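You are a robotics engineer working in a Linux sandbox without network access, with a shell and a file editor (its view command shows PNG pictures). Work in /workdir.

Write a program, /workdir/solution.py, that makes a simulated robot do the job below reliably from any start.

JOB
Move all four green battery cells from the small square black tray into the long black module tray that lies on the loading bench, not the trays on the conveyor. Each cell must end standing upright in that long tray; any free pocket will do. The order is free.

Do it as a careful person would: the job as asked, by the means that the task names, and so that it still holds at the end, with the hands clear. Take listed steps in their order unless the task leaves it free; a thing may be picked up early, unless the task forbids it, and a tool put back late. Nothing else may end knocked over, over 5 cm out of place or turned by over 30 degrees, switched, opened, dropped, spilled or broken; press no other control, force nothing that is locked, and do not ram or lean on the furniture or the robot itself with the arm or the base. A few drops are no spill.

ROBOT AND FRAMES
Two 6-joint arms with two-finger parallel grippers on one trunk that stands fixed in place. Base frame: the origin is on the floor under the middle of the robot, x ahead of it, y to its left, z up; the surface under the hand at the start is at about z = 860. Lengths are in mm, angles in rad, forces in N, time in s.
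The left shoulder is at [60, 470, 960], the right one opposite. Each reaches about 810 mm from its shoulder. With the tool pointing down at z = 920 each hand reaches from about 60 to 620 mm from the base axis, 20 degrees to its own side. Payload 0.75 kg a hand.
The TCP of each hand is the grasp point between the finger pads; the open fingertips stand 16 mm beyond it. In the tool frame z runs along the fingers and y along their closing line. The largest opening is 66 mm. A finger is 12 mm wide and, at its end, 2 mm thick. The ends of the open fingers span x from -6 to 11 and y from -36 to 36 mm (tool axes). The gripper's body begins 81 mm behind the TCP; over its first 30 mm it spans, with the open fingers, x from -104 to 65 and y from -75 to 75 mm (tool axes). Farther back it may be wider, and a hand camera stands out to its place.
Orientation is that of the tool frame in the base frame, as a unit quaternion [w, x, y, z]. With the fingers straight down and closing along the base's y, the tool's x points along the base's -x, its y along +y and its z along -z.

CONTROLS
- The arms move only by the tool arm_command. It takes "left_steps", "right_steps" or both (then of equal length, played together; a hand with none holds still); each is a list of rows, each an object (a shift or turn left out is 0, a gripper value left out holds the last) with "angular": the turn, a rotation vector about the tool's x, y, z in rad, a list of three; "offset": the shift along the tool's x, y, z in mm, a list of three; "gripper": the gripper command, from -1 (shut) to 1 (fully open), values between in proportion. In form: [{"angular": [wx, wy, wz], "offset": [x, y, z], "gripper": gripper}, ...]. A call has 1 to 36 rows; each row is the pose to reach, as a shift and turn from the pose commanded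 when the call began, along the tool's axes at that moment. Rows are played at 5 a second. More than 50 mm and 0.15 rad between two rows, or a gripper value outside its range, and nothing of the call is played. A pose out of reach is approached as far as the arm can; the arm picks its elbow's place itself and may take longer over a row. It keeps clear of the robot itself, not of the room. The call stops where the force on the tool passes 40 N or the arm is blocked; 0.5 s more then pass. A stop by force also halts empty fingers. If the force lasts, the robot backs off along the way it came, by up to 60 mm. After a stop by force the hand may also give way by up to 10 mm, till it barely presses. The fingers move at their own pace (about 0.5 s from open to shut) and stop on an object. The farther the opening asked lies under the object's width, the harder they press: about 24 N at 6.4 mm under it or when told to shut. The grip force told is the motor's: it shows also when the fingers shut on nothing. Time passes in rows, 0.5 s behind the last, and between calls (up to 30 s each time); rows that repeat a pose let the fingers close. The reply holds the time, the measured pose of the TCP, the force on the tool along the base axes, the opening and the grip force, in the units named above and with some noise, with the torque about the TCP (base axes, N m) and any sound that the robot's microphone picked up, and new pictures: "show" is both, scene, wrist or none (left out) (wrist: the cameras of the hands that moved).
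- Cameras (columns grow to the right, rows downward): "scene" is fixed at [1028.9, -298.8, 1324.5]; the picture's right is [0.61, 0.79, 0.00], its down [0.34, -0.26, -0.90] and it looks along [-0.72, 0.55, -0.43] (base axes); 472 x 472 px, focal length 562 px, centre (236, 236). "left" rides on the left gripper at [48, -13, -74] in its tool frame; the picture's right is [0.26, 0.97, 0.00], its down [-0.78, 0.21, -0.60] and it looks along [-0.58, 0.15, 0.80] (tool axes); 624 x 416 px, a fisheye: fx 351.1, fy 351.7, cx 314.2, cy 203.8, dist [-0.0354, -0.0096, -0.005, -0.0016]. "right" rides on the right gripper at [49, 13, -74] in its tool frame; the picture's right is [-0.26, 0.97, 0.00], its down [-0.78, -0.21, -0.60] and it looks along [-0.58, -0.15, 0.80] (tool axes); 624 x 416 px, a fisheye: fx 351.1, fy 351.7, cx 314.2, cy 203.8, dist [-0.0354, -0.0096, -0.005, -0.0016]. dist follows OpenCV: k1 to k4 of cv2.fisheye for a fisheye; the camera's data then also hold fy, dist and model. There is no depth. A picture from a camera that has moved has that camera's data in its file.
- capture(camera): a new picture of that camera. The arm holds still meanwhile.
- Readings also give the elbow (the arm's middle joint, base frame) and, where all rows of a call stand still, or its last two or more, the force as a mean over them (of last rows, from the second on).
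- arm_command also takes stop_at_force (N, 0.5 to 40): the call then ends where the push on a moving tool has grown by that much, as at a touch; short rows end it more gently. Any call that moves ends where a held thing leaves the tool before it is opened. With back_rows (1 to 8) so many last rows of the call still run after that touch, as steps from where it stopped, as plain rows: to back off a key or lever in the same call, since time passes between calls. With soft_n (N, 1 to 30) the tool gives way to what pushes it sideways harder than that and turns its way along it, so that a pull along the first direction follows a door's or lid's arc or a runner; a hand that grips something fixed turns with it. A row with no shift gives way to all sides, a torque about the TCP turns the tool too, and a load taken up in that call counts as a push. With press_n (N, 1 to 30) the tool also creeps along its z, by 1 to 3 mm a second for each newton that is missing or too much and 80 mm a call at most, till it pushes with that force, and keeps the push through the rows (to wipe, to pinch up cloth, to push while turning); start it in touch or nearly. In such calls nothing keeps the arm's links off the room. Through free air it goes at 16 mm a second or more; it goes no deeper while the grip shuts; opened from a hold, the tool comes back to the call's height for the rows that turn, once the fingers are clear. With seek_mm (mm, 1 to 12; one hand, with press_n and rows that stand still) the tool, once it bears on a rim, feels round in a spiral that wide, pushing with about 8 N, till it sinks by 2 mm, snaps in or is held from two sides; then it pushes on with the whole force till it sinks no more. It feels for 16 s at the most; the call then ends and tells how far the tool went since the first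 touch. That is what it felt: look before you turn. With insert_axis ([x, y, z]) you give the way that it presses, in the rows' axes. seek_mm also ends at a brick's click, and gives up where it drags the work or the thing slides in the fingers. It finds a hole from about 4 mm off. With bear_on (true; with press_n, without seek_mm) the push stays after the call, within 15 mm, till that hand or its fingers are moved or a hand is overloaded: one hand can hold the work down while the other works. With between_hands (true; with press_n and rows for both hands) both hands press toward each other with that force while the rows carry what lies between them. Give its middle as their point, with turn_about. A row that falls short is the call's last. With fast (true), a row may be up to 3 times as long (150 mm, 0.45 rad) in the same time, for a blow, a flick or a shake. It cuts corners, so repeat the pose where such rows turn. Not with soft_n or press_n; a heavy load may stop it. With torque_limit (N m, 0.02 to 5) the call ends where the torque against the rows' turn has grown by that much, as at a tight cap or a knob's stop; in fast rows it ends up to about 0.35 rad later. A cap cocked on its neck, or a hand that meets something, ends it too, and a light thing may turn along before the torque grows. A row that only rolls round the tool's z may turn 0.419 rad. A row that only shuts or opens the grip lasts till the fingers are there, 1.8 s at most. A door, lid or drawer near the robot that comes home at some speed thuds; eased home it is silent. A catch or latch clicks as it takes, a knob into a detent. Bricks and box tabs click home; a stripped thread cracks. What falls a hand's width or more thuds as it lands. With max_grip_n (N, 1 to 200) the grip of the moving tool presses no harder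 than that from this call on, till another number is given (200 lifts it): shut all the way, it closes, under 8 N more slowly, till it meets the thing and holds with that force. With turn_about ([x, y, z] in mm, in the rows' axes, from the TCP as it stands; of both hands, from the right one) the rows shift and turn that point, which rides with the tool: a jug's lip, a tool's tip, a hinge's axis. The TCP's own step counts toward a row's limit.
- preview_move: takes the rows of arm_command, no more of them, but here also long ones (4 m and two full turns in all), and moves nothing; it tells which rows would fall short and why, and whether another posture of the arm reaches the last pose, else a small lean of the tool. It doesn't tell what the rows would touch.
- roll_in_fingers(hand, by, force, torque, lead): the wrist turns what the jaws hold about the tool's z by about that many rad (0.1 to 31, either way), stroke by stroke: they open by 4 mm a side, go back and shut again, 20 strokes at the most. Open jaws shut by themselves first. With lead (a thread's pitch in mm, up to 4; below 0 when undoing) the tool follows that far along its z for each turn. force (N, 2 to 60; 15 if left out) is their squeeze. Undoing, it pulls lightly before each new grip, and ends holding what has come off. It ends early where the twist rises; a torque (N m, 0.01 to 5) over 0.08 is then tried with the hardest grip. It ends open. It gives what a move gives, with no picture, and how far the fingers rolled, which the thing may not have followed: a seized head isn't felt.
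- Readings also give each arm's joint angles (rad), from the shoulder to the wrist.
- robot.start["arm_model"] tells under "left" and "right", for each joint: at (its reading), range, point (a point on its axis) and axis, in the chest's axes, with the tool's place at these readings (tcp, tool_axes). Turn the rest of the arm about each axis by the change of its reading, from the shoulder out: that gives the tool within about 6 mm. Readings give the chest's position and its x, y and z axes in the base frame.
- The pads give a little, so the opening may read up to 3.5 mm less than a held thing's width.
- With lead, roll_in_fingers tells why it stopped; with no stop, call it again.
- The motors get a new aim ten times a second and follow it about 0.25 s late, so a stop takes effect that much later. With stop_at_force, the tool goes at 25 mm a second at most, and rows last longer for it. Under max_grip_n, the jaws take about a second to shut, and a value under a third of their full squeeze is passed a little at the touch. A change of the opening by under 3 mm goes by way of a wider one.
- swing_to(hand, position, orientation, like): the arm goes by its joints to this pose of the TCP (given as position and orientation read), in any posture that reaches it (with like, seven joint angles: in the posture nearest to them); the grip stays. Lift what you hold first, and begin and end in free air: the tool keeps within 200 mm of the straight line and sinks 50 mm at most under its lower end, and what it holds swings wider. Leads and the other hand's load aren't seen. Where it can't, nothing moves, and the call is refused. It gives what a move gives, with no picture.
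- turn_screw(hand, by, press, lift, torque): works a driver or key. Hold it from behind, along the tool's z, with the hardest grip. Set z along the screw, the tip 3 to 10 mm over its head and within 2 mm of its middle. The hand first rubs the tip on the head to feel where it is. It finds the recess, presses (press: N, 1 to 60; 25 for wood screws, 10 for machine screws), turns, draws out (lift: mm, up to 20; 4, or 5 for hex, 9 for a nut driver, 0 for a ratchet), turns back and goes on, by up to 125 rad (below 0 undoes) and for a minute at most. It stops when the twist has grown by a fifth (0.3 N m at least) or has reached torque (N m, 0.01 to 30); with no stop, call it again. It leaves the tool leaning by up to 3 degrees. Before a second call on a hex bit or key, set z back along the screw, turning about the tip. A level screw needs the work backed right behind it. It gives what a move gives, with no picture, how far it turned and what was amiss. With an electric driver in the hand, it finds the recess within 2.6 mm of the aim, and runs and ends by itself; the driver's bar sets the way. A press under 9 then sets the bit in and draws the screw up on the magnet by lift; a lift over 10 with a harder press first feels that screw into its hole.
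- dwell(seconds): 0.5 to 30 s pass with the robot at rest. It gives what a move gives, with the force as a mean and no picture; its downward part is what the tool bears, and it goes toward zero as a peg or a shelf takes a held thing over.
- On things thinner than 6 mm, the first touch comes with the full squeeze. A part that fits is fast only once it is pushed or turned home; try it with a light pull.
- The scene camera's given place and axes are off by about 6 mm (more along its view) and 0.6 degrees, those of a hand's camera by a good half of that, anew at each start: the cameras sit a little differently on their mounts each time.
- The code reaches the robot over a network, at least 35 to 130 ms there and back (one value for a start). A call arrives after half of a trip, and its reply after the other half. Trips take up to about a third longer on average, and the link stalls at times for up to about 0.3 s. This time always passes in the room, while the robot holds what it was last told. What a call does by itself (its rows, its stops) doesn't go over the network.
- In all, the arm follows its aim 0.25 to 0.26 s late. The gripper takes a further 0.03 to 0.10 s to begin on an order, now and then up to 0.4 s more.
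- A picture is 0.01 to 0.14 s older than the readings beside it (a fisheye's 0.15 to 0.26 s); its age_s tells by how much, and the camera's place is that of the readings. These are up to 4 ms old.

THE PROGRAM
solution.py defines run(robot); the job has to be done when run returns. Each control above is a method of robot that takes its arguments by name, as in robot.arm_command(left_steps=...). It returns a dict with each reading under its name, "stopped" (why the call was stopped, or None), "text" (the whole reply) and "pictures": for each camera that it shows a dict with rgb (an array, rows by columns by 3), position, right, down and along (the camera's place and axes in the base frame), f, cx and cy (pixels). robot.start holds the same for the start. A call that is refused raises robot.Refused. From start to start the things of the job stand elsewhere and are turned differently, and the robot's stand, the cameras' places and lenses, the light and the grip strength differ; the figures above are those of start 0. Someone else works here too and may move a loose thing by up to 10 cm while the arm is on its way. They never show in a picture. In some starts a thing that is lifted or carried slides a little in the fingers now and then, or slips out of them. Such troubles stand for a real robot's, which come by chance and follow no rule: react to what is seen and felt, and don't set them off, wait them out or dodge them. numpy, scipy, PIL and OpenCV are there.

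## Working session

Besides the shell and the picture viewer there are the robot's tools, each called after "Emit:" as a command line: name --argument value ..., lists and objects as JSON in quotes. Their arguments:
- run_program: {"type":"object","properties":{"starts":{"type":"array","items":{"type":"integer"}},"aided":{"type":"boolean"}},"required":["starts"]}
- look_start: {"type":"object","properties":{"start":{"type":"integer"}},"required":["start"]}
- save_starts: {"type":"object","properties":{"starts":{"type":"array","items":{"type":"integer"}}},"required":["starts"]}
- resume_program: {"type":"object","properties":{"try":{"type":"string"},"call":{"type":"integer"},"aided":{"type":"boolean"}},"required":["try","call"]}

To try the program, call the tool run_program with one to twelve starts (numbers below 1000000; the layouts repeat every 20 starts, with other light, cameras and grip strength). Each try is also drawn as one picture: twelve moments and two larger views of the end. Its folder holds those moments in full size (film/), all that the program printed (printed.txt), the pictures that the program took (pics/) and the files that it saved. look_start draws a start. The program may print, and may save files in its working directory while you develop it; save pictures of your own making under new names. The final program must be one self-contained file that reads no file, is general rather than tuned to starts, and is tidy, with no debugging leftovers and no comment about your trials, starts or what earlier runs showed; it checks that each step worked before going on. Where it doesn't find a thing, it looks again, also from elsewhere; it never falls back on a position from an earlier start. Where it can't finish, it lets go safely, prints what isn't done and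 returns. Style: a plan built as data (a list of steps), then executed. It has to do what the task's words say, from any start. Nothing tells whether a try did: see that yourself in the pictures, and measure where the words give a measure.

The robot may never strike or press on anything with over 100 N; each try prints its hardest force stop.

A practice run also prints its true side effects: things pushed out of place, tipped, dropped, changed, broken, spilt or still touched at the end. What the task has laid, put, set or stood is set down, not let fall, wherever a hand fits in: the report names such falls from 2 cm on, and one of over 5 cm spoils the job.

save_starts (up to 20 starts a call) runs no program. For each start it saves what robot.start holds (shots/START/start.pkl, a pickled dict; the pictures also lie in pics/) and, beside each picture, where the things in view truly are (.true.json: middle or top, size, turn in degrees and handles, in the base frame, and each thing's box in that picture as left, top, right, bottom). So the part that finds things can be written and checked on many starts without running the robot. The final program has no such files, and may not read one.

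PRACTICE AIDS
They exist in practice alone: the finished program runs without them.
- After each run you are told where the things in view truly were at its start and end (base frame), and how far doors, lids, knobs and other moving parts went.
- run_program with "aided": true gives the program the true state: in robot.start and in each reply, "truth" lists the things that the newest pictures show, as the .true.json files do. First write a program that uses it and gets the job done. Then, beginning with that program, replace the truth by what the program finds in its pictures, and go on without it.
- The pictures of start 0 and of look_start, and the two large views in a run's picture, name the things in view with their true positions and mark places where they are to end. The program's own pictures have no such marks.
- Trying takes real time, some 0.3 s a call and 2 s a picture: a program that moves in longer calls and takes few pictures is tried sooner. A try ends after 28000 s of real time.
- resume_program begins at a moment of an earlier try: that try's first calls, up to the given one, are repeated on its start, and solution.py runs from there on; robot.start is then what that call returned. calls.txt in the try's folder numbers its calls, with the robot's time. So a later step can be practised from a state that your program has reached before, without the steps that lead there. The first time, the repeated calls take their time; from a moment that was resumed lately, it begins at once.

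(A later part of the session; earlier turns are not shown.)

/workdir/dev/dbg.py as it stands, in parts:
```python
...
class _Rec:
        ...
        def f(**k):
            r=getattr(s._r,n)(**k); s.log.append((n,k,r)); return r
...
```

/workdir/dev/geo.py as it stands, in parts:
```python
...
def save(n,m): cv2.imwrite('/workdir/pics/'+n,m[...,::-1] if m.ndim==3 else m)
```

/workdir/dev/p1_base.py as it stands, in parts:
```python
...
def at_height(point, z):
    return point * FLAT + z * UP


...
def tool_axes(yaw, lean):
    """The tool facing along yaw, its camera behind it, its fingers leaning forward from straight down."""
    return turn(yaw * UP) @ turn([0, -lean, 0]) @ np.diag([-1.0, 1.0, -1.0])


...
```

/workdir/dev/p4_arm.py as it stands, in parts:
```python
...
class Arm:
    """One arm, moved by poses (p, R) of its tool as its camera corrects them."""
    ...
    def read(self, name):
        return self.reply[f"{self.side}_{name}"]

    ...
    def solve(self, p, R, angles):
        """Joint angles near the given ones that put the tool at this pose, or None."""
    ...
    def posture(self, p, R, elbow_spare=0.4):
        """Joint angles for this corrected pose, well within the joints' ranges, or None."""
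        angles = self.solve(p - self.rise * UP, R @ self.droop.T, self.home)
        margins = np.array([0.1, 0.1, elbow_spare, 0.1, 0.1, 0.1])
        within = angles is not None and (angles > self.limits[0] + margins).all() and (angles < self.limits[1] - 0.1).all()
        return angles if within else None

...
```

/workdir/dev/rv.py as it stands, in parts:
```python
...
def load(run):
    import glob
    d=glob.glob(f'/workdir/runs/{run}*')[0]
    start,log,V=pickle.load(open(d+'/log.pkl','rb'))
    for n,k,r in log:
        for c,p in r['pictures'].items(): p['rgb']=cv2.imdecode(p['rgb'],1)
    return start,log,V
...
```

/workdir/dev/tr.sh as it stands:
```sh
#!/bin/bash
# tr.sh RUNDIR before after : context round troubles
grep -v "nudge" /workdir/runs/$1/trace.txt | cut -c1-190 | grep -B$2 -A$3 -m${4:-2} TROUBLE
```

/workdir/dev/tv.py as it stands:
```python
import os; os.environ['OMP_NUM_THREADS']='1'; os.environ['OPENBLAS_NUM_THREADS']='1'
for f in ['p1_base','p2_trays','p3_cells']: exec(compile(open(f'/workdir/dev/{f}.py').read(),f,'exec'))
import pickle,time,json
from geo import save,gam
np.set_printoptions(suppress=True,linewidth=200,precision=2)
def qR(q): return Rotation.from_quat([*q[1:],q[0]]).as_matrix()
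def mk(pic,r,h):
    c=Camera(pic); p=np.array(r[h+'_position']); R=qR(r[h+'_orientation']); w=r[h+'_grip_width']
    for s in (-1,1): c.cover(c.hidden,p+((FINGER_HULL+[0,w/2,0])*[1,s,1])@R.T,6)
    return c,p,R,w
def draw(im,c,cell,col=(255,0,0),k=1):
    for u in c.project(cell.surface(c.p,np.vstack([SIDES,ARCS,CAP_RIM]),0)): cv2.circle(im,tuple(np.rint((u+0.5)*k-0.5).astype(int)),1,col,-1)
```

```bash
cd /workdir/dev; export OMP_NUM_THREADS=1 OPENBLAS_NUM_THREADS=1; cat > t10.py <<'E'
import re,pickle,glob,sys,numpy as np
def arr(s): return np.array([float(x) for x in s.split()])
for d in sorted(glob.glob('/workdir/runs/%s*'%sys.argv[1])):
    start,log,V=pickle.load(open(d+'/log.pkl','rb'))
    seq=[]; held=None
    for line in open(d+'/trace.txt'):
        m=re.match(r'\s+nudge #(\d+) \[(.*?)\] -> \[(.*?)\]',line)
        if m:
            n=int(m[1]); k,r=log[n-1][1:]; s='left' if 'left_steps' in k else 'right'
            seq.append((n,arr(m[3]),r.get(s+'_mean force',r[s+'_wrist_force'])[2]))
        elif 'look #' in line and 'held' in line:
            h=re.findall(r'\[([-\d. ]+)\]',line.split('held')[1]); h=np.r_[arr(h[0]),arr(h[1])]
            dh=None if held is None else h-held; held=h
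        elif seq and (line.strip().startswith('foot') or 'TROUBLE' in line):
            print(d[-7:],'#%d'%seq[0][0],' '.join('%.0f:%.0f%s'%(f[2],F,'(%.1f,%.1f)'%(f[0],f[1]) if -3<f[2]<1.5 else '') for n,f,F in seq if f[2]<7),'=>',line.strip()[5:40],'d',np.round(dh[[2,3]],1))
            seq=[]
E
python3 t10.py 008 | cut -c1-260 | head -120
```

```text
start10 #31 6:5 5:4 2:5 2:5 => [0.6 0.3 1.6] d [-0.1 -0.1]
start10 #41 6:5 4:3 1:4(-0.6,-0.1) -1:4(-0.2,-0.5) -2:3(0.0,-1.0) => [ 0.1 -0.8 -1.6] d [-0.1  0. ]
start10 #50 4:4 4:4 3:4 -0:4(0.0,0.3) -1:7(-0.1,0.4) -2:13(0.4,0.0) -2:13(0.6,0.1) -2:14(0.6,-0.3) => [ 1.1  0.1 -1.3] d [-0.1  0.5]
start10 #63 5:0 4:2 2:5 -1:4(0.3,0.1) -2:9(0.6,0.2) -1:14(1.3,-0.1) => [ 1.1 -0.3 -1.2] d [ 0.  -0.2]
start10 #72 5:1 3:4 -0:4(0.2,-1.3) => [-0.1 -1.3 -0.3] d [-0.2  0.1]
start10 #78 6:4 3:5 1:5(-0.0,0.4) -1:11(0.3,0.6) -1:13(0.5,0.7) -1:12(0.6,0.6) -2:15(0.1,0.2) -2:15(0.6,0.1) => [ 1.4  0.2 -1.4] d [-0.6  1.3]
start10 #90 1:2(0.5,-0.6) -1:4(0.7,-0.7) -1:5(1.3,-0.1) => [ 1.4  0.  -1.1] d [-0.2  0. ]
start10 #96 6:-2 5:2 4:4 -0:4(-0.2,-0.2) -3:3(-0.7,-0.0) -3:3 -4:6 -5:5 -8:6 -12:5 -14:7 => [ -0.4  -0.6 -13.5] d [ 0.1 -0.8]
start10 #131 6:5 4:4 1:4(0.0,-0.2) -1:8(-0.1,-0.1) -2:12(0.2,-0.0) -2:13(0.9,-0.1) -2:14(0.9,-0.1) -4:14 -7:14 -10:14 -14:13 => OUBLE the cell is not to be seen be d [0.4 0. ]
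start10 #157 6:3 4:5 2:5 -0:5(-0.5,0.1) -4:4 -5:2 -9:4 -11:4 -14:8 => [ -0.2  -0.6 -13.4] d [-0.4 -0.4]
start10 #199 7:4 6:5 3:5 2:5 -0:4(-0.3,0.1) -1:5(0.5,0.1) -2:13(1.0,-0.0) => [ 0.7  0.1 -1.2] d [-0.1  0. ]
start10 #211 6:1 3:4 1:5(0.4,-0.2) -1:6(0.0,-0.6) -1:12(0.4,-0.6) -1:13(1.0,-0.3) => [ 1.2 -0.5 -1.2] d [0.3 0.1]
start10 #220 6:0 6:2 5:5 0:4(0.1,-1.1) => [-0.3 -1.2  0.2] d [-0.3  0. ]
start10 #227 7:2 5:2 4:2 0:2(0.2,0.0) -2:1(-1.0,-0.1) => [-1.1  0.1 -1.4] d [-0.1  0. ]
start10 #237 7:4 4:4 3:5 2:5 -0:5(0.8,0.7) => [ 0.7  0.5 -0.1] d [-0.1 -0.1]
start10 #247 6:1 3:-0 2:1 0:1(0.1,-0.4) -0:1(-0.4,-0.3) -0:2(0.7,-0.2) -1:5(0.7,-0.4) -1:5(0.9,-0.3) => [ 0.6 -0.5 -1.2] d [ 0.2 -0.1]
start10 #259 7:5 5:4 4:5 0:5(-0.7,0.2) -0:3(-0.5,0.0) -1:7(0.7,-0.0) -1:13(1.2,-0.2) => [ 1.1 -0.3 -1.3] d [-0.1 -0.1]
start10 #270 3:4 1:5(0.9,0.0) 0:5(0.8,0.1) -1:9(0.6,-0.0) -1:14(0.9,0.1) -2:14(1.0,-0.0) -5:14 -5:15 -8:15 -12:14 -16:14 => OUBLE the cell is not to be seen be d [0.  0.4]
start11 #34 5:1 5:-0 4:1 -1:-1(-0.1,0.3) -0:1(0.9,0.2) -0:3(0.8,0.2) -0:3(0.8,0.2) => [ 0.5 -0.1 -0.9] d [0.5 0.1]
start11 #47 7:4 5:5 3:3 3:5 1:5(0.4,0.1) -1:8(0.6,0.1) -1:14(0.9,0.2) -1:15(1.1,0.2) => [ 1.   0.2 -1. ] d [0.1 0.1]
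start11 #62 2:3 1:5(0.8,0.1) -1:8(1.0,0.0) => [ 0.6 -0.1 -0.7] d [-0.3  0. ]
start11 #68 6:-1 5:2 4:3 0:2(0.2,0.1) -0:2(0.4,-0.0) -1:5(0.7,0.2) -1:6(0.8,0.1) -1:6(0.6,0.2) => [ 0.7  0.  -0.9] d [-0.1  0.2]
start11 #80 6:5 2:5 1:5(-0.1,-0.1) -1:5(0.1,-0.3) -1:11(0.6,-0.3) -1:14(0.9,-0.4) -1:15(1.0,-0.4) => [ 0.9 -0.2 -0.9] d [0.  0.1]
start11 #92 4:4 3:5 0:5(-0.5,0.2) 0:5(0.1,0.1) -1:10(0.5,-0.1) -1:12(0.9,-0.2) -1:15(1.1,-0.1) => [ 1.1 -0.1 -1. ] d [ 0.1 -0.1]
start11 #102 6:2 4:1 4:3 2:3 -1:2(-1.1,-0.2) => [-0.9 -0.1 -0.7] d [0.1 0.2]
start11 #110 5:3 4:3 2:3 1:3(1.0,0.1) => [0.7 0.3 0.8] d [ 0.4 -0.1]
start11 #119 6:6 4:5 2:5 0:5(0.1,-0.1) -2:5(-0.0,-0.2) -4:4 -6:5 -9:5 -12:4 -13:12 -13:14 -13:16 => [ -0.3   0.1 -13.6] d [ 0.  -1.8]
start11 #157 6:1 4:4 -0:1(0.0,0.2) -0:2(-0.0,0.3) -3:5(0.6,0.2) -5:5 -6:5 -10:5 -13:6 -14:13 => [ -0.2   0.1 -13.5] d [-0.4 -0.6]
start11 #195 6:5 5:5 1:5(-0.5,0.2) 0:5(-0.2,0.2) -0:12(0.9,0.5) => [ 0.6  0.2 -0.6] d [0. 0.]
start11 #206 5:5 2:5 -0:5(0.4,0.2) -0:11(0.7,0.2) -0:12(0.8,0.2) -0:14(1.0,0.3) => [ 0.8  0.2 -0.5] d [-0.1  0. ]
start11 #216 5:1 4:2 2:1 0:1(-0.9,0.3) 0:2(-0.2,0.4) -0:5(1.2,0.4) => [ 1.2  0.4 -0.7] d [ 0.1 -0.1]
start11 #226 4:5 4:5 2:5 -0:6(0.2,0.2) -0:10(0.5,0.3) -0:13(0.7,0.2) -0:15(1.0,0.3) => [ 0.8 -0.1 -0.6] d [0.2 0. ]
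start11 #238 7:3 6:4 4:4 2:4 -1:3(-1.1,-0.4) => [-1.1 -0.2 -1.5] d [0.  0.1]
start11 #246 7:-1 5:5 4:2 1:0(-0.4,0.3) 1:4(-0.6,0.3) -1:6(-0.3,-0.2) -5:5 -9:4 -10:5 -13:6 -13:12 -13:15 => [ -0.3  -0.2 -13.2] d [ 0.2 -2.3]
start11 #290 5:6 4:6 2:5 -1:6(-0.5,0.3) -5:5 -9:5 -11:5 -13:7 -13:13 -13:14 => [ -0.3  -0.2 -13.4] d [ 0.  -1.3]
start12 #32 6:5 4:5 3:6 1:6(0.3,0.1) -2:5(-0.6,-0.5) -5:5 -7:5 -11:4 -12:5 -14:13 => [ -0.3   0.2 -13.9] d [-0.2 -1.2]
start12 #67  => [ 1.7 -0.1 10.2] d [-0.4  0.1]
start12 #75 6:5 6:-1 5:5 1:5(0.2,0.2) -3:4 -4:4 -7:5 -8:5 -12:4 -14:5 => [ -0.3  -0.3 -13.9] d [ 0.1 -0.2]
start12 #116 6:3 4:3 4:2 2:-1 -0:3(-0.8,-0.0) -2:3(0.2,-0.1) -4:2 -4:3 -6:3 -7:3 -10:2 -12:4 -13:7 -13:9 => [ -0.2   0.  -13.4] d [ 0.4 -0.3]
start12 #157 3:2 3:2 2:3 -0:2(0.6,-0.4) -4:2 -4:3 -8:2 -11:3 -13:2 -14:6 => [  0.2   0.  -13.8] d [-0.1 -0.1]
start13 #33 6:6 4:6 1:4(-0.3,1.0) => [-0.6  0.9  1.1] d [0. 0.]
start13 #42 7:-1 7:2 4:2 3:2 0:2(-0.7,0.4) 0:1(-0.3,0.2) -1:5(1.9,-0.3) => [ 1.9 -0.  -1.1] d [-0.2  0.1]
start13 #52 5:5 4:5 3:4 1:6(1.3,-0.4) => [ 0.7 -0.1  0.1] d [ 0.4 -0.1]
start13 #60 6:2 4:2 2:1 -0:1(-0.7,0.2) -2:1(-0.5,0.1) -4:1 -7:1 -7:1 -10:2 -11:2 -13:6 -13:8 => [ -0.1  -0.  -13.3] d [ 0.1 -1.4]
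start13 #100 2:5 2:3 1:5(-0.1,0.5) -2:5(0.2,0.7) -4:5 -7:5 -10:4 -13:6 -13:13 -13:14 => [ -0.5  -0.3 -13.7] d [-0.6 -1.2]
start13 #143 6:-4 6:2 6:4 -0:3(-0.8,-0.3) -4:2 -5:-0 -9:2 -10:3 -11:4 -11:6 -11:7 => [  0.1  -0.5 -13.4] d [ 2.5 -0.4]
start13 #184 6:4 5:4 3:4 1:4(-0.1,0.4) -1:4(0.4,-0.1) -1:9(0.6,0.0) -1:10(0.5,-0.0) -1:10(0.6,-0.1) -2:13(0.8,-0.0) => [ 0.7 -0.  -1.3] d [-0.2  0.1]
start13 #199 3:5 3:4 1:5(-0.2,-0.7) -0:7(0.8,1.6) => [ 0.5  1.5 -0.9] d [0.4 0.1]
start13 #208 7:6 6:4 3:6 2:6 => [1.3 0.2 1.3] d [-0.2 -0.1]
start13 #216 6:-1 4:2 2:2 -0:1(0.9,-0.1) -1:4(0.9,-0.0) -1:5(0.8,0.0) -1:6(0.7,-0.2) => [ 0.5  0.2 -1. ] d [0.1 0.1]
start13 #226 7:5 3:5 1:5(-0.5,0.3) -1:5(0.2,0.1) -4:5 -6:5 -9:5 -11:4 -13:6 -13:14 -14:16 => [ -0.1  -0.4 -13.5] d [-0.6 -1.1]
start14 #32 4:2 3:1 1:2(0.1,-0.4) -1:2(-0.3,-0.2) -1:3(0.8,-0.5) -1:5(0.9,-0.6) => [ 0.8 -0.8 -0.8] d [0.1 0.1]
start14 #45 6:5 5:5 3:5 0:5(-0.4,0.0) -5:4 -7:4 -10:5 -12:5 -13:8 -13:13 -14:14 => [ -0.4   0.2 -13.5] d [-0.2 -2. ]
start14 #87 5:1 5:1 3:4 1:5(0.3,0.1) -1:4(0.1,0.2) -3:4 -3:1 -10:4 -12:4 -14:4 => [ -0.3  -0.6 -13.5] d [-0.2 -0.1]
start14 #129 6:5 5:5 2:5 -0:5(-0.1,0.0) -2:5(-0.6,-0.1) -3:5 -8:4 -9:5 -14:5 => [  0.   -0.4 -13.6] d [ 0.  -0.1]
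start14 #163 4:3 4:-1 4:3 -0:2(-0.4,-0.1) -0:-0(-0.2,-0.1) -0:3(0.8,0.1) -3:2 -3:-1 -5:2 -9:2 -9:2 -12:2 -14:4 => [ -0.2  -0.3 -13.6] d [-0.3 -0.4]
start15 #48 6:5 5:5 2:5 -0:5(-0.1,-0.2) -4:4 -8:3 -10:4 -10:5 -12:11 -12:13 => [  0.7   0.9 -13.9] d [ 1.5 -1.6]
start15 #84 6:5 5:4 2:4 1:5(0.2,-0.2) -1:5(0.7,-0.2) -4:5 -8:5 -11:5 -14:11 => [ -0.3  -0.4 -13.6] d [-0.1 -1. ]
start15 #119 5:4 4:3 0:3(0.3,0.5) -1:4(0.5,0.6) -1:6(0.5,0.5) -1:9(0.8,0.5) -1:10(0.8,0.4) => [ 0.6  0.2 -1.3] d [-0.1  0.1]
start15 #132 6:5 6:3 6:3 3:5 -1:5(0.0,-0.0) -3:5(0.3,0.2) -7:5 -10:4 -13:5 -14:10 => [ -0.2  -0.1 -13.6] d [-0.6 -0.6]
start15 #170 7:2 7:2 5:3 1:2(-0.9,-0.4) 0:2(-0.1,-0.4) -1:4(0.7,-0.2) -1:7(0.9,-0.2) -1:7(1.1,-0.1) => [ 1.1 -0.4 -0.6] d [-0.4  0. ]
start15 #182 6:4 4:4 3:5 -2:4(-0.7,-0.4) -2:4(-0.0,-0.4) -3:5 -6:4 -7:5 -12:4 -13:10 -13:12 -13:14 => [ -0.2   0.1 -13.2] d [-0.3 -1.7]
start16 #32 6:5 7:2 6:5 5:-1 5:3 => [-0.6  0.9  5.1] d [-0.5  0. ]
start16 #42 5:6 2:3 2:-4 2:1 2:4 => [ 1.3 -0.4  1.5] d [ 0.5 -0.1]
start16 #53 6:7 0:6(0.6,0.1) -0:12(1.6,0.2) => [ 0.7  0.2 -0.5] d [ 0.  -0.2]
start16 #61 4:7 -0:7(0.5,0.3) -1:-4(-1.2,0.2) => [-0.9  0.3 -0.7] d [0.1 0.3]
start16 #71 5:-1 1:4(1.5,0.3) => [1.3 0.4 1.1] d [0.1 0. ]
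start16 #77  => [ 1.1 -0.9  8.3] d [-0.1  0. ]
start16 #84 7:5 6:-3 7:3 => [1.  0.5 6.4] d [ 0.2 -0.1]
start16 #92  => [1.2 0.2 9. ] d [ 0.3 -0.2]
start16 #97  => [-0.  -0.6 14.7] d [-0.2  0.1]
start16 #101 5:7 3:-5 3:5 -1:8(0.9,-0.1) -1:8(1.4,-0.3) => [ 1.  -0.3 -0.5] d [-0.5 -0.1]
start16 #111 6:5 4:5 1:1(-0.6,0.2) 2:-3 => [-1.1  0.1  1.5] d [ 0.2 -0.1]
start16 #125 5:4 3:4 1:3(-0.5,0.3) -1:1(-0.5,0.3) -2:5(-0.1,0.3) -3:3 -3:4 -4:4 -5:4 -10:4 -11:4 -12:3 -13:7 -13:9 => [ -0.3   0.4 -13.3] d [-0.2 -1.2]
start17 #43 6:6 6:6 3:6 1:6(0.6,0.4) -2:5(-0.5,0.3) -4:6 -6:6 -8:6 -13:6 -14:11 => [ -0.1  -0.1 -14.1] d [0.1 0. ]
start17 #80 2:5 2:5 0:5(0.8,0.4) -1:11(0.8,0.3) -1:14(1.1,0.3) => [ 1.2  0.1 -0.7] d [-0.3  0.1]
start17 #90 7:4 6:6 4:6 1:6(0.1,-0.6) -0:6(-0.2,-0.1) -2:6(-0.2,-0.1) -4:6 -8:6 -11:5 -13:8 -13:12 -13:16 => [ -0.3  -0.3 -13.4] d [ 0.3 -2.8]
start17 #128 6:5 5:5 5:4 1:4(-0.3,-0.2) 1:3(0.6,-0.3) -1:4(0.2,-0.3) -4:4 -4:4 -7:5 -11:5 -14:5 => [ -0.3  -0.5 -13.5] d [-0.2 -0.7]
start17 #166 3:6 -1:2(0.0,-0.2) -2:5(-0.1,-0.1) -4:6 -6:3 -11:5 -14:11 => [ -0.3  -0.1 -13.6] d [-0.3 -0.6]
_start6 #29 6:3 4:3 4:2 2:2 -0:3(0.2,-0.2) -2:3(1.0,-0.2) -4:3 -6:3 -10:2 -13:2 -14:6 -14:7 => [ -0.    0.1 -13.7] d [ 0.4 -0.2]
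_start6 #70 6:5 5:5 4:5 3:5 -2:4(-0.5,-0.1) -3:5 -4:5 -10:5 -11:5 -14:12 => [ -0.2  -0.  -13.6] d [-0.2 -1.1]
_start6 #109 7:2 7:1 3:0 4:-2 4:2 2:3 -2:2(-0.8,-0.2) -2:1(-0.2,-0.2) -3:3 -6:3 -8:3 -12:2 -13:4 -13:4 -13:8 => [ -0.2  -0.1 -13.2] d [ 0.  -1.3]
_start6 #149 6:6 4:6 2:6 1:5(0.7,0.1) -1:4(1.0,0.2) -1:6(0.7,0.2) -1:13(1.2,0.4) => [ 1.1  0.1 -1. ] d [-0.2  0.1]
_start6 #160 -2:4(-0.3,0.8) -4:5 -6:6 -9:6 -13:4 -14:12 => [ -0.3   0.  -13.4] d [ 0.2 -0.4]
_start7 #31 6:3 6:2 3:3 2:2 -2:2(-0.5,-0.0) -2:3(0.0,-0.1) -4:3 -5:3 -5:3 -11:2 -11:0 -14:5 -14:7 -14:8 => [  0.2  -0.6 -13.5] d [-0.1 -0.4]
_start7 #71 6:5 2:5 1:5(0.7,-1.2) => [ 0.3 -1.4  0.3] d [-0.2  0. ]
_start7 #80 6:1 6:1 3:2 3:1 1:2(0.4,-0.7) -1:2(0.5,0.4) -1:5(0.9,0.6) => [ 0.4  0.4 -0.8] d [-0.3  0.1]
_start7 #92 6:6 3:5 1:5(0.2,0.6) -1:5(0.7,0.4) -1:11(1.6,0.4) => [ 1.5  0.1 -0.9] d [0.1 0.1]
_start7 #101 6:0 6:-1 6:1 => [ 0.9 -0.9  5.9] d [ 0.  -0.3]
_start7 #107 7:4 6:4 4:4 1:4(-0.3,-0.8) 1:4(0.6,0.2) -1:7(0.8,0.3) -1:10(1.4,0.3) => [ 1.2  0.2 -0.9] d [0.3 0. ]
_start7 #119 3:5 -1:5(-0.4,-0.2) -1:3(-0.5,-0.3) -2:5(0.4,-0.3) -3:6(0.8,-0.4) -6:5 -11:5 -12:5 -13:7 -14:13 => [  0.2  -0.2 -13.6] d [-0.4 -1.1]
_start7 #156 6:6 4:5 0:5(-0.3,0.1) 0:5(0.2,0.1) -1:4(0.4,-0.3) -4:6 -10:5 -11:5 -12:5 -14:10 => [  1.1  -0.3 -14.2] d [-0.2  0.4]
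_start7 #193 6:6 5:6 0:5(-0.8,0.1) -4:4 -4:5 -6:5 -10:5 -13:5 -14:10 => [  0.4   0.5 -15.2] d [ 0.7 -1. ]
_start8 #31 5:2 5:3 4:3 2:3 -2:3(-0.6,0.1) -3:3 -5:3 -5:3 -8:3 -11:3 -14:4 => [ -0.2   0.3 -13.9] d [-0.1  0.1]
_start8 #68 2:6 1:5(0.7,0.2) -1:5(0.0,-0.2) -3:5 -4:5 -7:5 -9:6 -11:6 -13:5 -14:14 => [  0.1  -0.6 -13.6] d [-0.5 -0.4]
_start8 #105 7:5 4:5 0:4(-0.5,0.3) -1:3(-0.0,0.2) -2:3(-0.1,0.3) -3:4(0.2,0.3) -5:4 -8:4 -11:4 -12:4 -14:9 => [  0.3  -0.2 -14. ] d [-0.4  0. ]
_start8 #147 4:5 1:4(0.4,0.3) -2:5(-0.3,0.5) -2:1(-0.2,0.3) -2:3(0.7,-0.2) -5:5 -8:3 -12:5 -14:6 => [  0.2  -0.3 -14.1] d [0.  0.2]
_start9 #31 1:0(-0.7,-0.3) -1:1(-0.2,-0.1) -1:1(0.1,0.0) -1:3(0.6,0.1) -1:4(0.6,0.1) => [ 0.8  0.1 -1.1] d [-0.1 -0.1]
_start9 #39  => [ 0.2 -0.8 11.6] d [0.2 0. ]
_start9 #44 6:5 -1:4(-0.2,0.1) -1:5(0.5,-0.1) -3:2(-0.0,-0.3) -4:5 -5:4 -10:5 -14:10 => [ -0.5  -0.1 -14. ] d [ 0.3 -0.4]
_start9 #83 7:2 4:-1 3:2 3:3 -2:3(-1.3,-0.2) => [-1.7  0.1 -1.3] d [-0.1  0.1]
_start9 #91 4:2 3:3 4:1 1:3(0.9,0.8) => [0.6 1.  1.5] d [-0.3  0.1]
_start9 #100 2:3 => [-1.9 -0.5  1.9] d [-0.4  0.1]
_start9 #108 7:2 5:5 4:5 0:5(-0.8,0.6) => [-0.7  0.7 -0.1] d [-0.5  0. ]
_start9 #115 4:2 2:2 1:2(0.3,1.1) => [0.4 1.3 0.9] d [0.1 0.2]
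_start9 #121 4:2 4:0 5:1 4:3 => [ 0.3 -0.3  4.4] d [-0.6  0.1]
_start9 #130 3:1 3:1 0:2(-0.2,0.5) 1:2(1.1,1.2) => [1.2 1.4 1.1] d [-0.2  0.1]
_start9 #139 6:4 4:5 4:-3 3:4 2:5 -2:4(-0.6,-0.8) => [-0.5 -0.7 -1.6] d [-0.4  0.1]
_start9 #149 5:4 4:5 -0:4(-1.0,-0.3) => [-1.5  0.  -0.2] d [-0.4  0. ]
_start9 #156 6:5 6:0 2:5 -2:4(-0.3,-0.1) -2:5(0.2,0.1) -3:1(0.3,0.2) -4:4 -8:5 -12:4 -14:8 => [  0.3   0.  -14.4] d [0.2 0.1]
_start9 #195 5:3 1:2(0.6,-0.7) -1:1(-0.3,-0.7) -2:0(0.2,-0.7) -5:1 -5:1 -7:2 -12:1 -13:1 -13:2 -14:5 => [  0.7   0.2 -14.4] d [ 0.3 -0.2]
```

```bash
cd /workdir/dev; ./tr.sh 008_start9 26 2 1 | cut -c1-200; echo ......; grep -n "FIND\|TROUBLE" ../runs/008_start16/trace.txt;  ./tr.sh 008_start16 3 30 1 | cut -c1-200
```

```text
GRASP
  move #217 r t 317.2 [ 285.   -69.3 1000. ] err [-1.5 -0.5  1.6] rot [-0.3  0.6 -0.2] lean 32 F [9.9, 13.8, 1.5]
  move #218 r t 318.4 [285.  -69.3 967.1] err [-0.4  0.6  3.1] rot [ 0.1 -0.2 -0.5] lean 32 F [1.0, 0.8, 6.9]
  look #219 r 21 {'square': [352.0, -144.0]} rise -8.4 [ 5.   1.6 -0.7]
    cells [293.6 -74.2 898.5] 1.00/0.75;
  move #220 r t 321.5 [291.4 -75.  924.1] err [-0.5  1.3 -0.2] rot [ 0.3 -0.3  0.4] lean 32 F [0.0, 1.8, 7.2]
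  look #221 r 18 {'square': [355.0, -145.0]} rise -9.4 [ 4.8  1.8 -0.6]
    cells [296.9 -74.8 898.4] 1.00/0.79;
  move #222 r t 323.6 [294.5 -75.9 912. ] err [ 0.2 -1.   1.2] rot [0.1 0.2 0.3] lean 32 F [-0.5, -1.2, 4.5]
  look #223 r 16 {'square': [356.0, -145.0]} rise -9.6 [ 4.7  1.9 -0.5]
    cells [298.  -74.3 898.4] 1.00/0.80;
  move #224 r t 325.4 [295.5 -75.5 911.9] err [-0.  -1.1 -1.1] rot [-0.4  0.1 -0.2] lean 32 F [-6.8, -11.1, 1.7]
  look #225 r 16 {'square': [355.0, -145.0]} rise -9.3 [ 4.7  1.9 -0.5]
    cells [297.6 -74.1 898.4] 1.00/0.80;
LIFT
  move #227 r t 330.4 [295.7 -75.8 936.5] err [-1.5 -1.  -4.7] rot [-0.2  0.2  0.3] lean 32 F [1.3, 1.5, -10.6]
  move #228 r t 332.1 [ 294.2  -76.8 1000. ] err [0.7 0.2 1.2] rot [ 0.   0.1 -0.2] lean 31 F [1.3, 1.9, -9.1]
  look #229 r 26 {'long': [616.0, -49.0], 'square': [352.0, -141.0]} rise -9.5 [ 5.2  1.7 -0.9] held [5.  0.3 8.9] [-27.9   0.1] 0.75
CARRY
    cells [ 588.2 -182.7  898.5] 1.00/0.63;
  move #230 r t 337.3 [ 561.2 -105.4  998.8] err [-1.2  1.3 -1.2] rot [ 0.4  0.8 -0.3] lean 29 F [-20.3, -13.2, -6.7]
  look #231 r 65 {'long': [617.0, -25.0]} rise -9.2 [ 5.8  1.5 -1.2] held [ 5.7 -0.   8.8] [-27.9   0.5] 0.73
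    cells [ 591.1 -159.2  898.5] 1.00/0.84; [ 638.4 -236.5  898.5] 1.00/0.82;
  move #232 r t 339.5 [585.7 -84.4 999.1] err [-1.1 -1.7 -1.3] rot [-0.2 -0.2  0.2] lean 29 F [-24.9, -15.3, -7.9]
  look #233 r 55 {'long': [612.0, -72.0]} rise -9.3 [ 5.8  1.5 -1.2] held [5.6 0.5 9.1] [-28.2   0.5] 0.71
    cells [ 640.1 -234.4  898.5] 1.00/0.82;
!! TROUBLE no free pocket of the long tray is in sight and reach
PLAN
EXECUTE
......
13:FIND [347.1 122.6 898.5]
157:!! TROUBLE the cell does not go into the pocket
206:FIND [468.7 120.2 898.5]
245:!! TROUBLE no free pocket of the long tray is in sight and reach
270:!! TROUBLE no free pocket of the long tray is in sight and reach
295:!! TROUBLE no free pocket of the long tray is in sight and reach
    foot [-1.8  0.1  7.8]
  look #115 l 68 {'long': [613.0, 57.0]} rise -2.8 [ 3.9  0.3 -0.1] held [ 7.5  0.4 31.7] [-14.6   0.3] 0.86
    foot [-1.1  0.1  1.5]
!! TROUBLE the cell does not go into the pocket
PLAN
EXECUTE
LIFT
  move #116 l t 161.5 [579.6 169.9 975.7] err [-1.6 -0.1 -4.2] rot [ 0.1  0.3 -0.3] lean 14 F [-29.5, 17.4, -8.8]
  move #117 l t 162.5 [ 578.   169.8 1000. ] err [ 0.1 -0.1  0.8] rot [-0.  -0.1  0.1] lean 14 F [-28.3, 17.5, -10.4]
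  look #118 l 91 {'long': [614.0, 58.0]} rise -2.3 [ 3.7  0.3 -0.1] held [ 7.3 -0.1 31.9] [-14.7   0.3] 0.86
CARRY
    cells
  move #119 l t 164.7 [ 579.5  170.8 1022.3] err [-0.2 -1.  -0.7] rot [-0.1  0.  -0. ] lean 15 F [-14.1, 7.5, -4.1]
  look #120 l 97 {'long': [615.0, 59.0]} rise -2.3 [ 3.6  0.3 -0. ] held [ 7.4 -0.  31.7] [-14.6   0.1] 0.84
    cells
INSERT
  move #121 l t 167.5 [590.2 195.4 984.1] err [ 0.7 -1.6 -7.2] rot [0.  0.6 0. ] lean 15 F [34.1, -19.7, 7.3]
  look #122 l 78 {'long': [612.0, 58.0]} rise -2.4 [ 3.9  0.3 -0.1] held [ 7.7  0.2 31.6] [-14.7   0.2] 0.87
    foot [ 0.2 -1.9 27.6]
    cells
  move #123 l t 170.0 [590.3 195.4 961.1] err [0.5 0.4 0.3] rot [-0.1  0.1  0.3] lean 15 F [33.9, -17.8, 4.6]
  look #124 l 67 {'long': [612.0, 58.0]} rise -2.8 [ 3.9  0.4 -0.1] held [ 7.1 -0.3 31.6] [-14.8   0.3] 0.86
    foot [-0.1  0.3 12.1]
  look #142 l 52 {'long': [610.0, 57.0]} rise -2.9 [ 4.   0.4 -0.1] held [ 8.3 -0.2 31.4] [-16.    0.2] 0.81
    foot [ -0.3   0.4 -13.3]
RELEASE
  move #144 l t 198.3 [ 590.   195.9 1000. ] err [-2.7  1.8 10.3] rot [-0.3 -0.4  0.2] lean 16 F [-29.2, 16.1, -10.5]
  look #145 l 95 {'long': [613.0, 58.0]} rise -2.4 [ 3.9  0.3 -0.1]
    cells [591.  195.3 898.5] 1.00/0.78;
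PLAN
SURVEY
  move #148 l t 203.7 [ 374.7   90.7 1060. ] err [ 0.7  0.7 -9. ] rot [ 0.7  0.  -0. ] lean 0 F [-11.5, 14.8, -10.9]
  look #149 l 119 {'long': [618.0, 57.0], 'square': [411.0, 59.0]} rise -1.4 [ 3.7  0.4 -0.1]
    cells [457.4  -2.5 898.5] 1.00/0.85; [468.7 120.2 898.5] 1.00/0.71; [333.8  -1.9 898.5] 1.00/0.83; [593.5 193.2 898.5] 1.00/0.83;
```

```bash
cd /workdir/dev; export OMP_NUM_THREADS=1 OPENBLAS_NUM_THREADS=1; sed -n 206,246p ../runs/008_start16/trace.txt | cut -c1-190; python3 rv.py 008_start9 229 231 233 225
```

```text
FIND [468.7 120.2 898.5]
  move #151 l t 208.1 [ 437.6  146.8 1020. ] err [ 0.5 -1.2  5.7] rot [-0.7 -0.1 -0.2] lean 0 F [7.3, -6.5, 8.1]
  look #152 l 132 {'long': [617.0, 57.0], 'square': [411.0, 61.0]} rise -1.8 [ 3.8  0.3 -0.1]
    cells [468.2 122.  898.5] 1.00/0.76; [333.    0.5 898.5] 1.00/0.86;
GRASP
  move #153 l t 211.4 [ 467.5  123.  1000. ] err [-0.5  1.3 -1.2] rot [ 0.2  0.  -0.1] lean 32 F [16.1, -14.4, 1.5]
  move #154 l t 212.6 [467.5 123.  967.9] err [ 1.8 -0.8  6.4] rot [-0.2 -0.5  0. ] lean 32 F [2.3, -2.2, 6.2]
  look #155 l 60 {'long': [609.0, 43.0], 'square': [403.0, 62.0]} rise -5.1 [ 4.   0.3 -0.3]
    cells [464.6 118.3 898.5] 1.00/0.84; [443.7  -1.7 898.5] 1.00/0.70; [593.1 180.3 898.5] 1.00/0.68;
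  move #156 l t 215.5 [463.7 119.5 924.9] err [ 1.3  0.6 -0. ] rot [-0.4 -0.2  0.1] lean 32 F [3.3, -1.9, 7.3]
  look #157 l 22 {'square': [402.0, 60.0]} rise -4.7 [ 3.8  0.6 -0.1]
    cells [463.8 115.9 898.4] 1.00/0.86;
  move #158 l t 217.5 [462.7 117.3 912.8] err [0.2 0.  0.9] rot [0.3 0.  0.2] lean 32 F [3.2, -1.8, 7.0]
  look #159 l 13 {'square': [402.0, 59.0]} rise -4.7 [3.6 0.6 0. ]
    cells [463.8 115.3 898.4] 1.00/0.82;
LIFT
  move #161 l t 222.2 [461.9 116.6 936.8] err [-3.   2.3 -8.7] rot [0.7 1.1 0.4] lean 32 F [-1.3, 1.1, -10.9]
  move #162 l t 223.8 [ 458.9  118.9 1000. ] err [-0.9 -0.5 -0.6] rot [ 0.  -0.  -0.1] lean 31 F [-0.7, 0.4, -10.1]
  look #163 l 82 {'long': [611.0, 44.0]} rise -5.5 [ 4.1  0.5 -0.3] held [4.  0.2 8.9] [-28.1  -1. ] 0.80
CARRY
    cells [445.1  -2.2 898.5] 1.00/0.77; [595.  181.5 898.5] 1.00/0.77;
  move #164 l t 227.0 [565.9  86.1 999.1] err [-2.5 -1.5  5.4] rot [-0.4 -0.4 -0.5] lean 29 F [-23.6, 19.0, -9.7]
  look #165 l 68 {'long': [614.0, 54.0]} rise -3.6 [ 4.2  0.4 -0.3] held [3.9 0.3 9.3] [-28.2  -0.5] 0.81
    cells [595.5 190.9 898.5] 1.00/0.76;
  move #166 l t 229.1 [579.1 118.8 999.5] err [ 1.6 -1.3 -6.8] rot [0.3 0.5 0.1] lean 29 F [26.9, -20.1, 6.0]
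  look #167 l 71 {'long': [612.0, 55.0]} rise -4.0 [ 4.2  0.3 -0.3] held [3.6 0.5 9. ] [-28.4  -0.2] 0.81
    cells [594.3 191.6 898.5] 1.00/0.75;
  move #168 l t 231.5 [575.   70.5 999.1] err [-0.5  2.1  6.9] rot [-0.1 -0.4  0.1] lean 30 F [-26.8, 22.2, -11.3]
  look #169 l 65 {'long': [614.0, 55.0]} rise -4.2 [ 4.2  0.3 -0.3] held [3.9 0.2 8.8] [-28.4  -0.4] 0.79
    cells [595.  191.5 898.5] 1.00/0.79;
  move #170 l t 233.8 [579.5 119.6 999. ] err [-0.2 -2.8 -6.8] rot [ 0.2  0.3 -0.2] lean 30 F [26.6, -19.6, 5.3]
  look #171 l 74 {'long': [612.0, 54.0]} rise -4.2 [ 4.2  0.3 -0.4] held [3.8 0.5 8.9] [-28.3  -0.1] 0.84
    cells [594.1 191.3 898.5] 1.00/0.75;
  move #172 l t 236.2 [574.9  69.9 999.1] err [-0.7  2.4  7.5] rot [ 0.  -0.6  0.4] lean 30 F [-25.5, 22.4, -9.9]
  look #173 l 68 {'long': [614.0, 55.0]} rise -3.9 [ 4.2  0.3 -0.3] held [ 4.1 -0.   9.4] [-28.2  -0.2] 0.80
    cells [595.  191.3 898.5] 1.00/0.77;
  move #174 l t 238.7 [579.4 119.6 999.6] err [ 1.5 -1.1 -7.6] rot [-0.1  0.5 -0.1] lean 29 F [26.7, -20.4, 5.1]
  look #175 l 72 {'long': [612.0, 55.0]} rise -3.9 [ 4.2  0.2 -0.3] held [3.9 0.4 9. ] [-28.3  -0.1] 0.86
    cells [594.1 191.6 898.5] 1.00/0.76;
!! TROUBLE no free pocket of the long tray is in sight and reach
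PLAN
```

View /workdir/pics/rv.png

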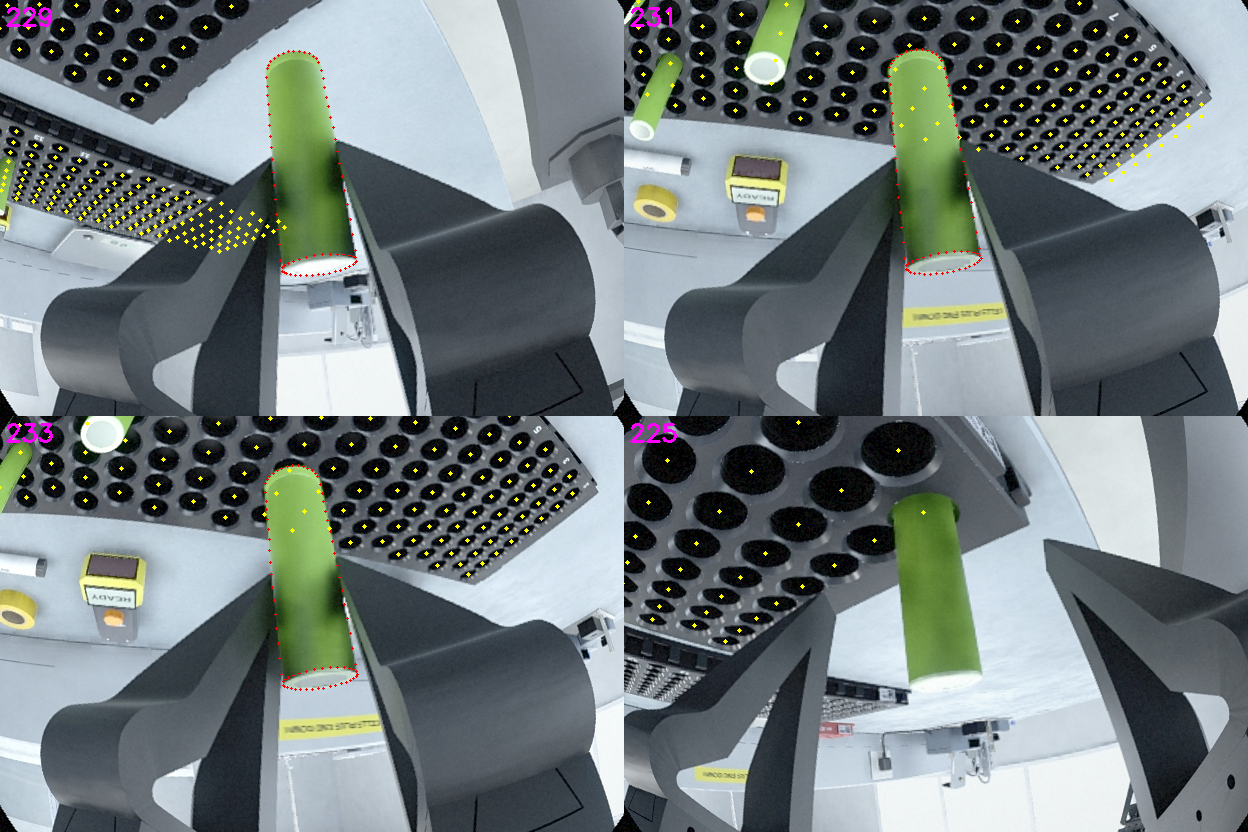

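```bash
cd /workdir/dev; export OMP_NUM_THREADS=1 OPENBLAS_NUM_THREADS=1; cat > t11.py <<'E'
exec(open('/workdir/dev/rv.py').read().split("if __name__")[0])
exec(open('/workdir/dev/p4_arm.py').read())
start,log,V=load('008_start9')
a=log[230][2]['pictures']['right']['rgb'][270:350,260:400][::-1,::-1]
sc=start['pictures']['scene']['rgb']
im=np.zeros((944,944+700,3),np.uint8); im[:,:944]=cv2.resize(sc,(944,944),interpolation=cv2.INTER_CUBIC); im[:400,944:]=cv2.resize(a,(700,400),interpolation=cv2.INTER_CUBIC)
save('a.png',im)
class Rb: pass
r=Rb(); r.start=start
arm=Arm(r,'left'); print(arm.limits, arm.shoulder, arm.points)
for z in (905,930,965,1000,1020):
  for sp in (0.25,0.4,0.7):
    row=[]
    for lean in (-30,-16,0,8,16,24,32,45,60,75):
        ok=[d for d in range(100,800,10) if arm.posture(at_height(arm.shoulder+[d,0,0],z),tool_axes(0.0,np.radians(lean)),sp) is not None]
        row.append('%d:%s-%s'%(lean,ok[0],ok[-1]) if ok else '%d:-'%lean)
    print(z,sp,*row)
E
python3 t11.py
```

```text
[[-3.05 -1.82  0.03 -3.05 -1.83 -3.05]
 [ 3.05  1.22  3.11  3.05  2.2   3.05]] [ 60.  470.  959.9] [[  60.   470.   911.8]
 [  60.   470.   959.9]
 [ 157.3  283.2 1181.7]
 [ 245.7  113.7 1240.2]
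 [ 289.9   28.9 1269.5]
 [ 289.2   30.1 1164.8]]
905 0.25 -30:100-480 -16:100-530 0:100-580 8:100-610 16:100-640 24:100-670 32:120-690 45:200-730 60:560-760 75:770-770
905 0.4 -30:100-480 -16:100-530 0:100-580 8:100-610 16:100-640 24:100-660 32:120-690 45:200-730 60:560-760 75:770-770
905 0.7 -30:100-470 -16:100-510 0:100-560 8:100-590 16:100-620 24:100-650 32:120-670 45:200-710 60:560-750 75:770-770
930 0.25 -30:100-470 -16:100-520 0:100-580 8:100-600 16:100-630 24:100-660 32:100-690 45:150-730 60:530-760 75:750-780
930 0.4 -30:100-470 -16:100-520 0:100-570 8:100-600 16:100-630 24:100-660 32:100-690 45:150-730 60:530-760 75:750-780
930 0.7 -30:100-460 -16:100-500 0:100-550 8:100-580 16:100-610 24:100-640 32:100-670 45:150-710 60:530-750 75:750-760
965 0.25 -30:100-440 -16:100-510 0:100-560 8:100-590 16:100-620 24:100-650 32:100-680 45:150-720 60:190-760 75:710-780
965 0.4 -30:100-440 -16:100-510 0:100-560 8:100-590 16:100-620 24:100-650 32:100-680 45:150-720 60:190-760 75:710-780
965 0.7 -30:100-440 -16:100-490 0:100-540 8:100-570 16:100-600 24:100-630 32:100-660 45:150-700 60:190-740 75:710-770
1000 0.25 -30:100-420 -16:100-490 0:100-550 8:100-580 16:100-610 24:100-640 32:100-670 45:150-710 60:190-760 75:670-780
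1000 0.4 -30:100-420 -16:100-490 0:100-550 8:100-580 16:100-600 24:100-640 32:100-660 45:150-710 60:190-750 75:670-780
1000 0.7 -30:100-420 -16:100-480 0:100-530 8:100-560 16:100-590 24:100-620 32:100-650 45:150-690 60:190-730 75:670-760
1020 0.25 -30:100-390 -16:100-480 0:100-540 8:100-570 16:100-600 24:100-630 32:100-660 45:150-710 60:180-750 75:630-780
1020 0.4 -30:100-390 -16:100-480 0:100-540 8:100-570 16:100-600 24:100-630 32:100-660 45:150-700 60:180-750 75:630-780
1020 0.7 -30:100-390 -16:100-470 0:100-520 8:100-550 16:100-580 24:100-610 32:100-640 45:150-680 60:180-730 75:630-760
```

View /workdir/pics/a.png

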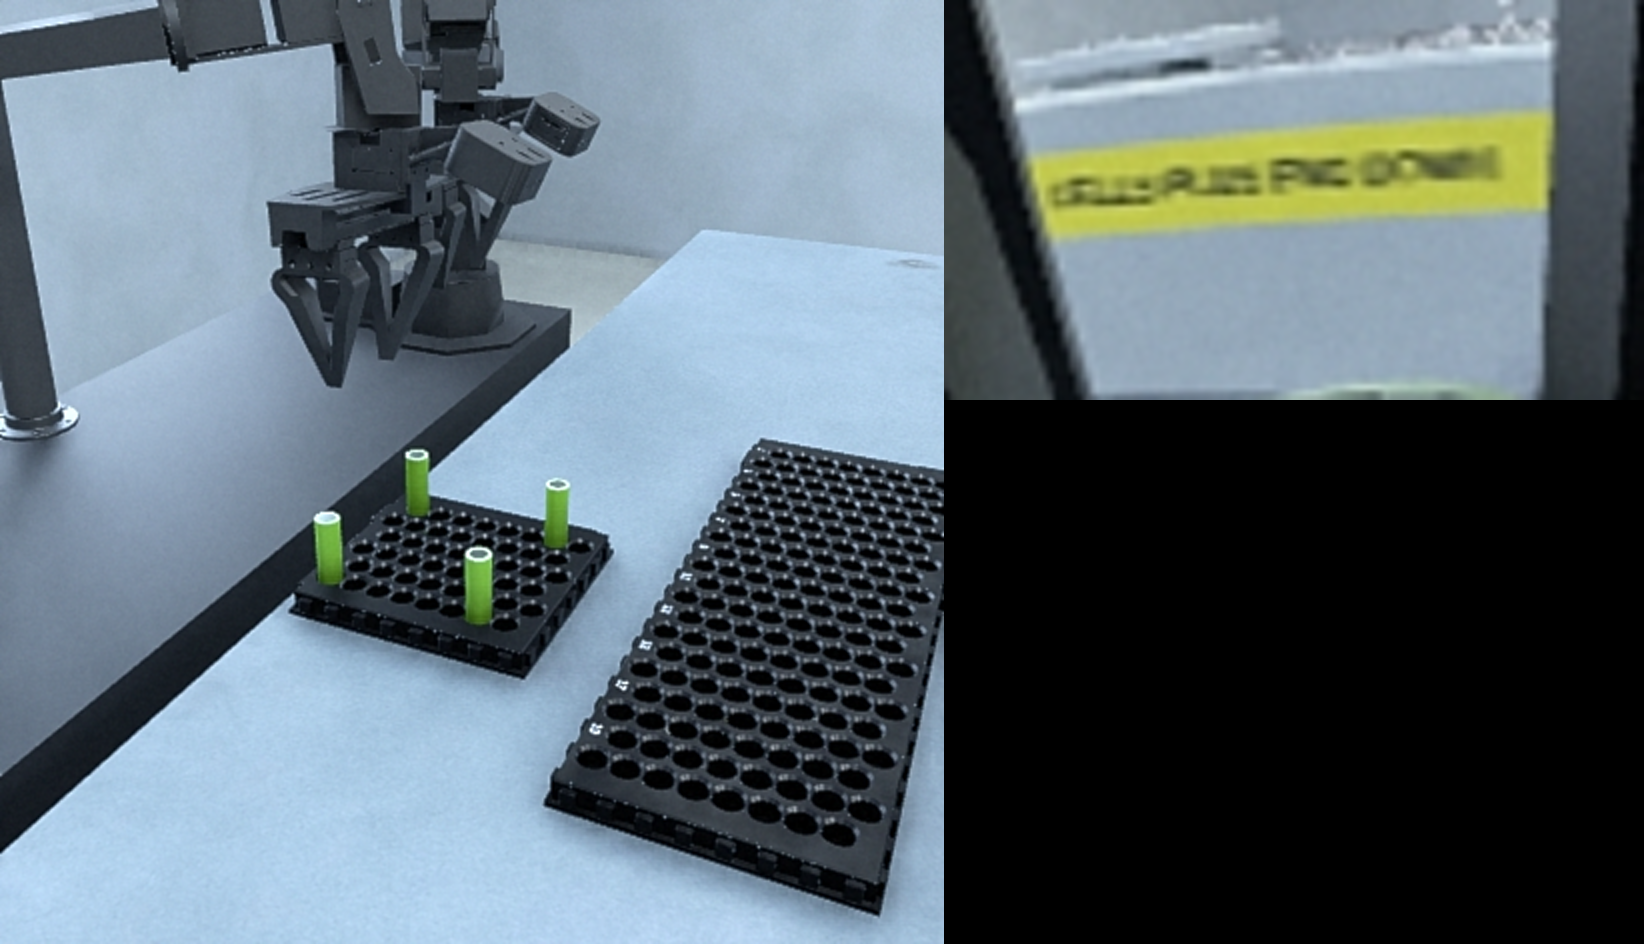

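```bash
cd /workdir/dev; export OMP_NUM_THREADS=1 OPENBLAS_NUM_THREADS=1; cat > t12.py <<'E'
import json,glob,collections,numpy as np
D=collections.defaultdict(list)
for f in glob.glob('/workdir/shots/*/pics/*.true.json')+glob.glob('/workdir/shots/*/*.true.json'):
    j=json.load(open(f))
    things=j if isinstance(j,list) else j.get('things',j)
    for t in (things if isinstance(things,list) else [dict(name=k,**v) for k,v in things.items()]):
        D[t.get('name')].append(t)
for k,v in D.items():
    m=np.array([t.get('middle',t.get('top')) for t in v],float)
    print(k,len(v),m.min(0).round(),m.max(0).round(),v[0].get('size'))
E
python3 t12.py; cat > t11.py <<'E'
exec(open('/workdir/dev/rv.py').read().split("if __name__")[0])
exec(open('/workdir/dev/p4_arm.py').read())
start=pickle.load(open('/workdir/shots/0/start.pkl','rb'))
class Rb: pass
r=Rb(); r.start=start
arm=Arm(r,'left')
for d in (250,330,400,480,560):
  for yaw in (0,-45,-90,90):
    a=arm.solve(at_height(arm.shoulder+[d,0,0],905),tool_axes(np.radians(yaw),np.radians(60)),arm.home)
    print(d,yaw,a)
E
python3 t11.py
```

```text
green battery cell 240 nan nan [18.0, 18.0, 65.0]
250 0 None
250 -45 [-0.76 -0.11  2.73  1.31  1.11 -2.55]
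250 -90 [-0.6   0.2   2.27  0.8   1.48 -2.61]
250 90 [ 0.61  0.2   2.27 -0.8   1.48  2.61]
330 0 [ 0.   -0.17  2.79  0.   -0.53 -0.  ]
330 -45 [-0.53  0.06  2.5   1.46  1.   -2.46]
330 -90 [-0.48  0.36  2.    0.88  1.5  -2.47]
330 90 [ 0.48  0.36  2.   -0.88  1.5   2.47]
400 0 [ 0.    0.02  2.55 -0.   -0.48 -0.  ]
400 -45 [-0.41  0.2   2.28  1.5   0.94 -2.35]
400 -90 [-0.41  0.52  1.72  0.92  1.53 -2.34]
400 90 [ 0.41  0.52  1.72 -0.92  1.53  2.34]
480 0 [ 0.    0.21  2.26 -0.   -0.38 -0.  ]
480 -45 [-0.33  0.38  1.98  1.46  0.9  -2.19]
480 -90 [-0.35  0.73  1.32  0.95  1.6  -2.16]
480 90 [ 0.35  0.73  1.32 -0.95  1.6   2.15]
560 0 [ 0.    0.4   1.94  0.   -0.24 -0.  ]
560 -45 [-0.27  0.57  1.63  1.37  0.88 -1.98]
560 -90 [-0.3   1.06  0.68  1.    1.74 -1.87]
560 90 [ 0.3   1.06  0.69 -1.    1.74  1.87]Traceback (most recent call last):
  File "/workdir/dev/t12.py", line 9, in <module>
    m=np.array([t.get('middle',t.get('top')) for t in v],float)
ValueError: setting an array element with a sequence. The requested array has an inhomogeneous shape after 1 dimensions. The detected shape was (120,) + inhomogeneous part.
```

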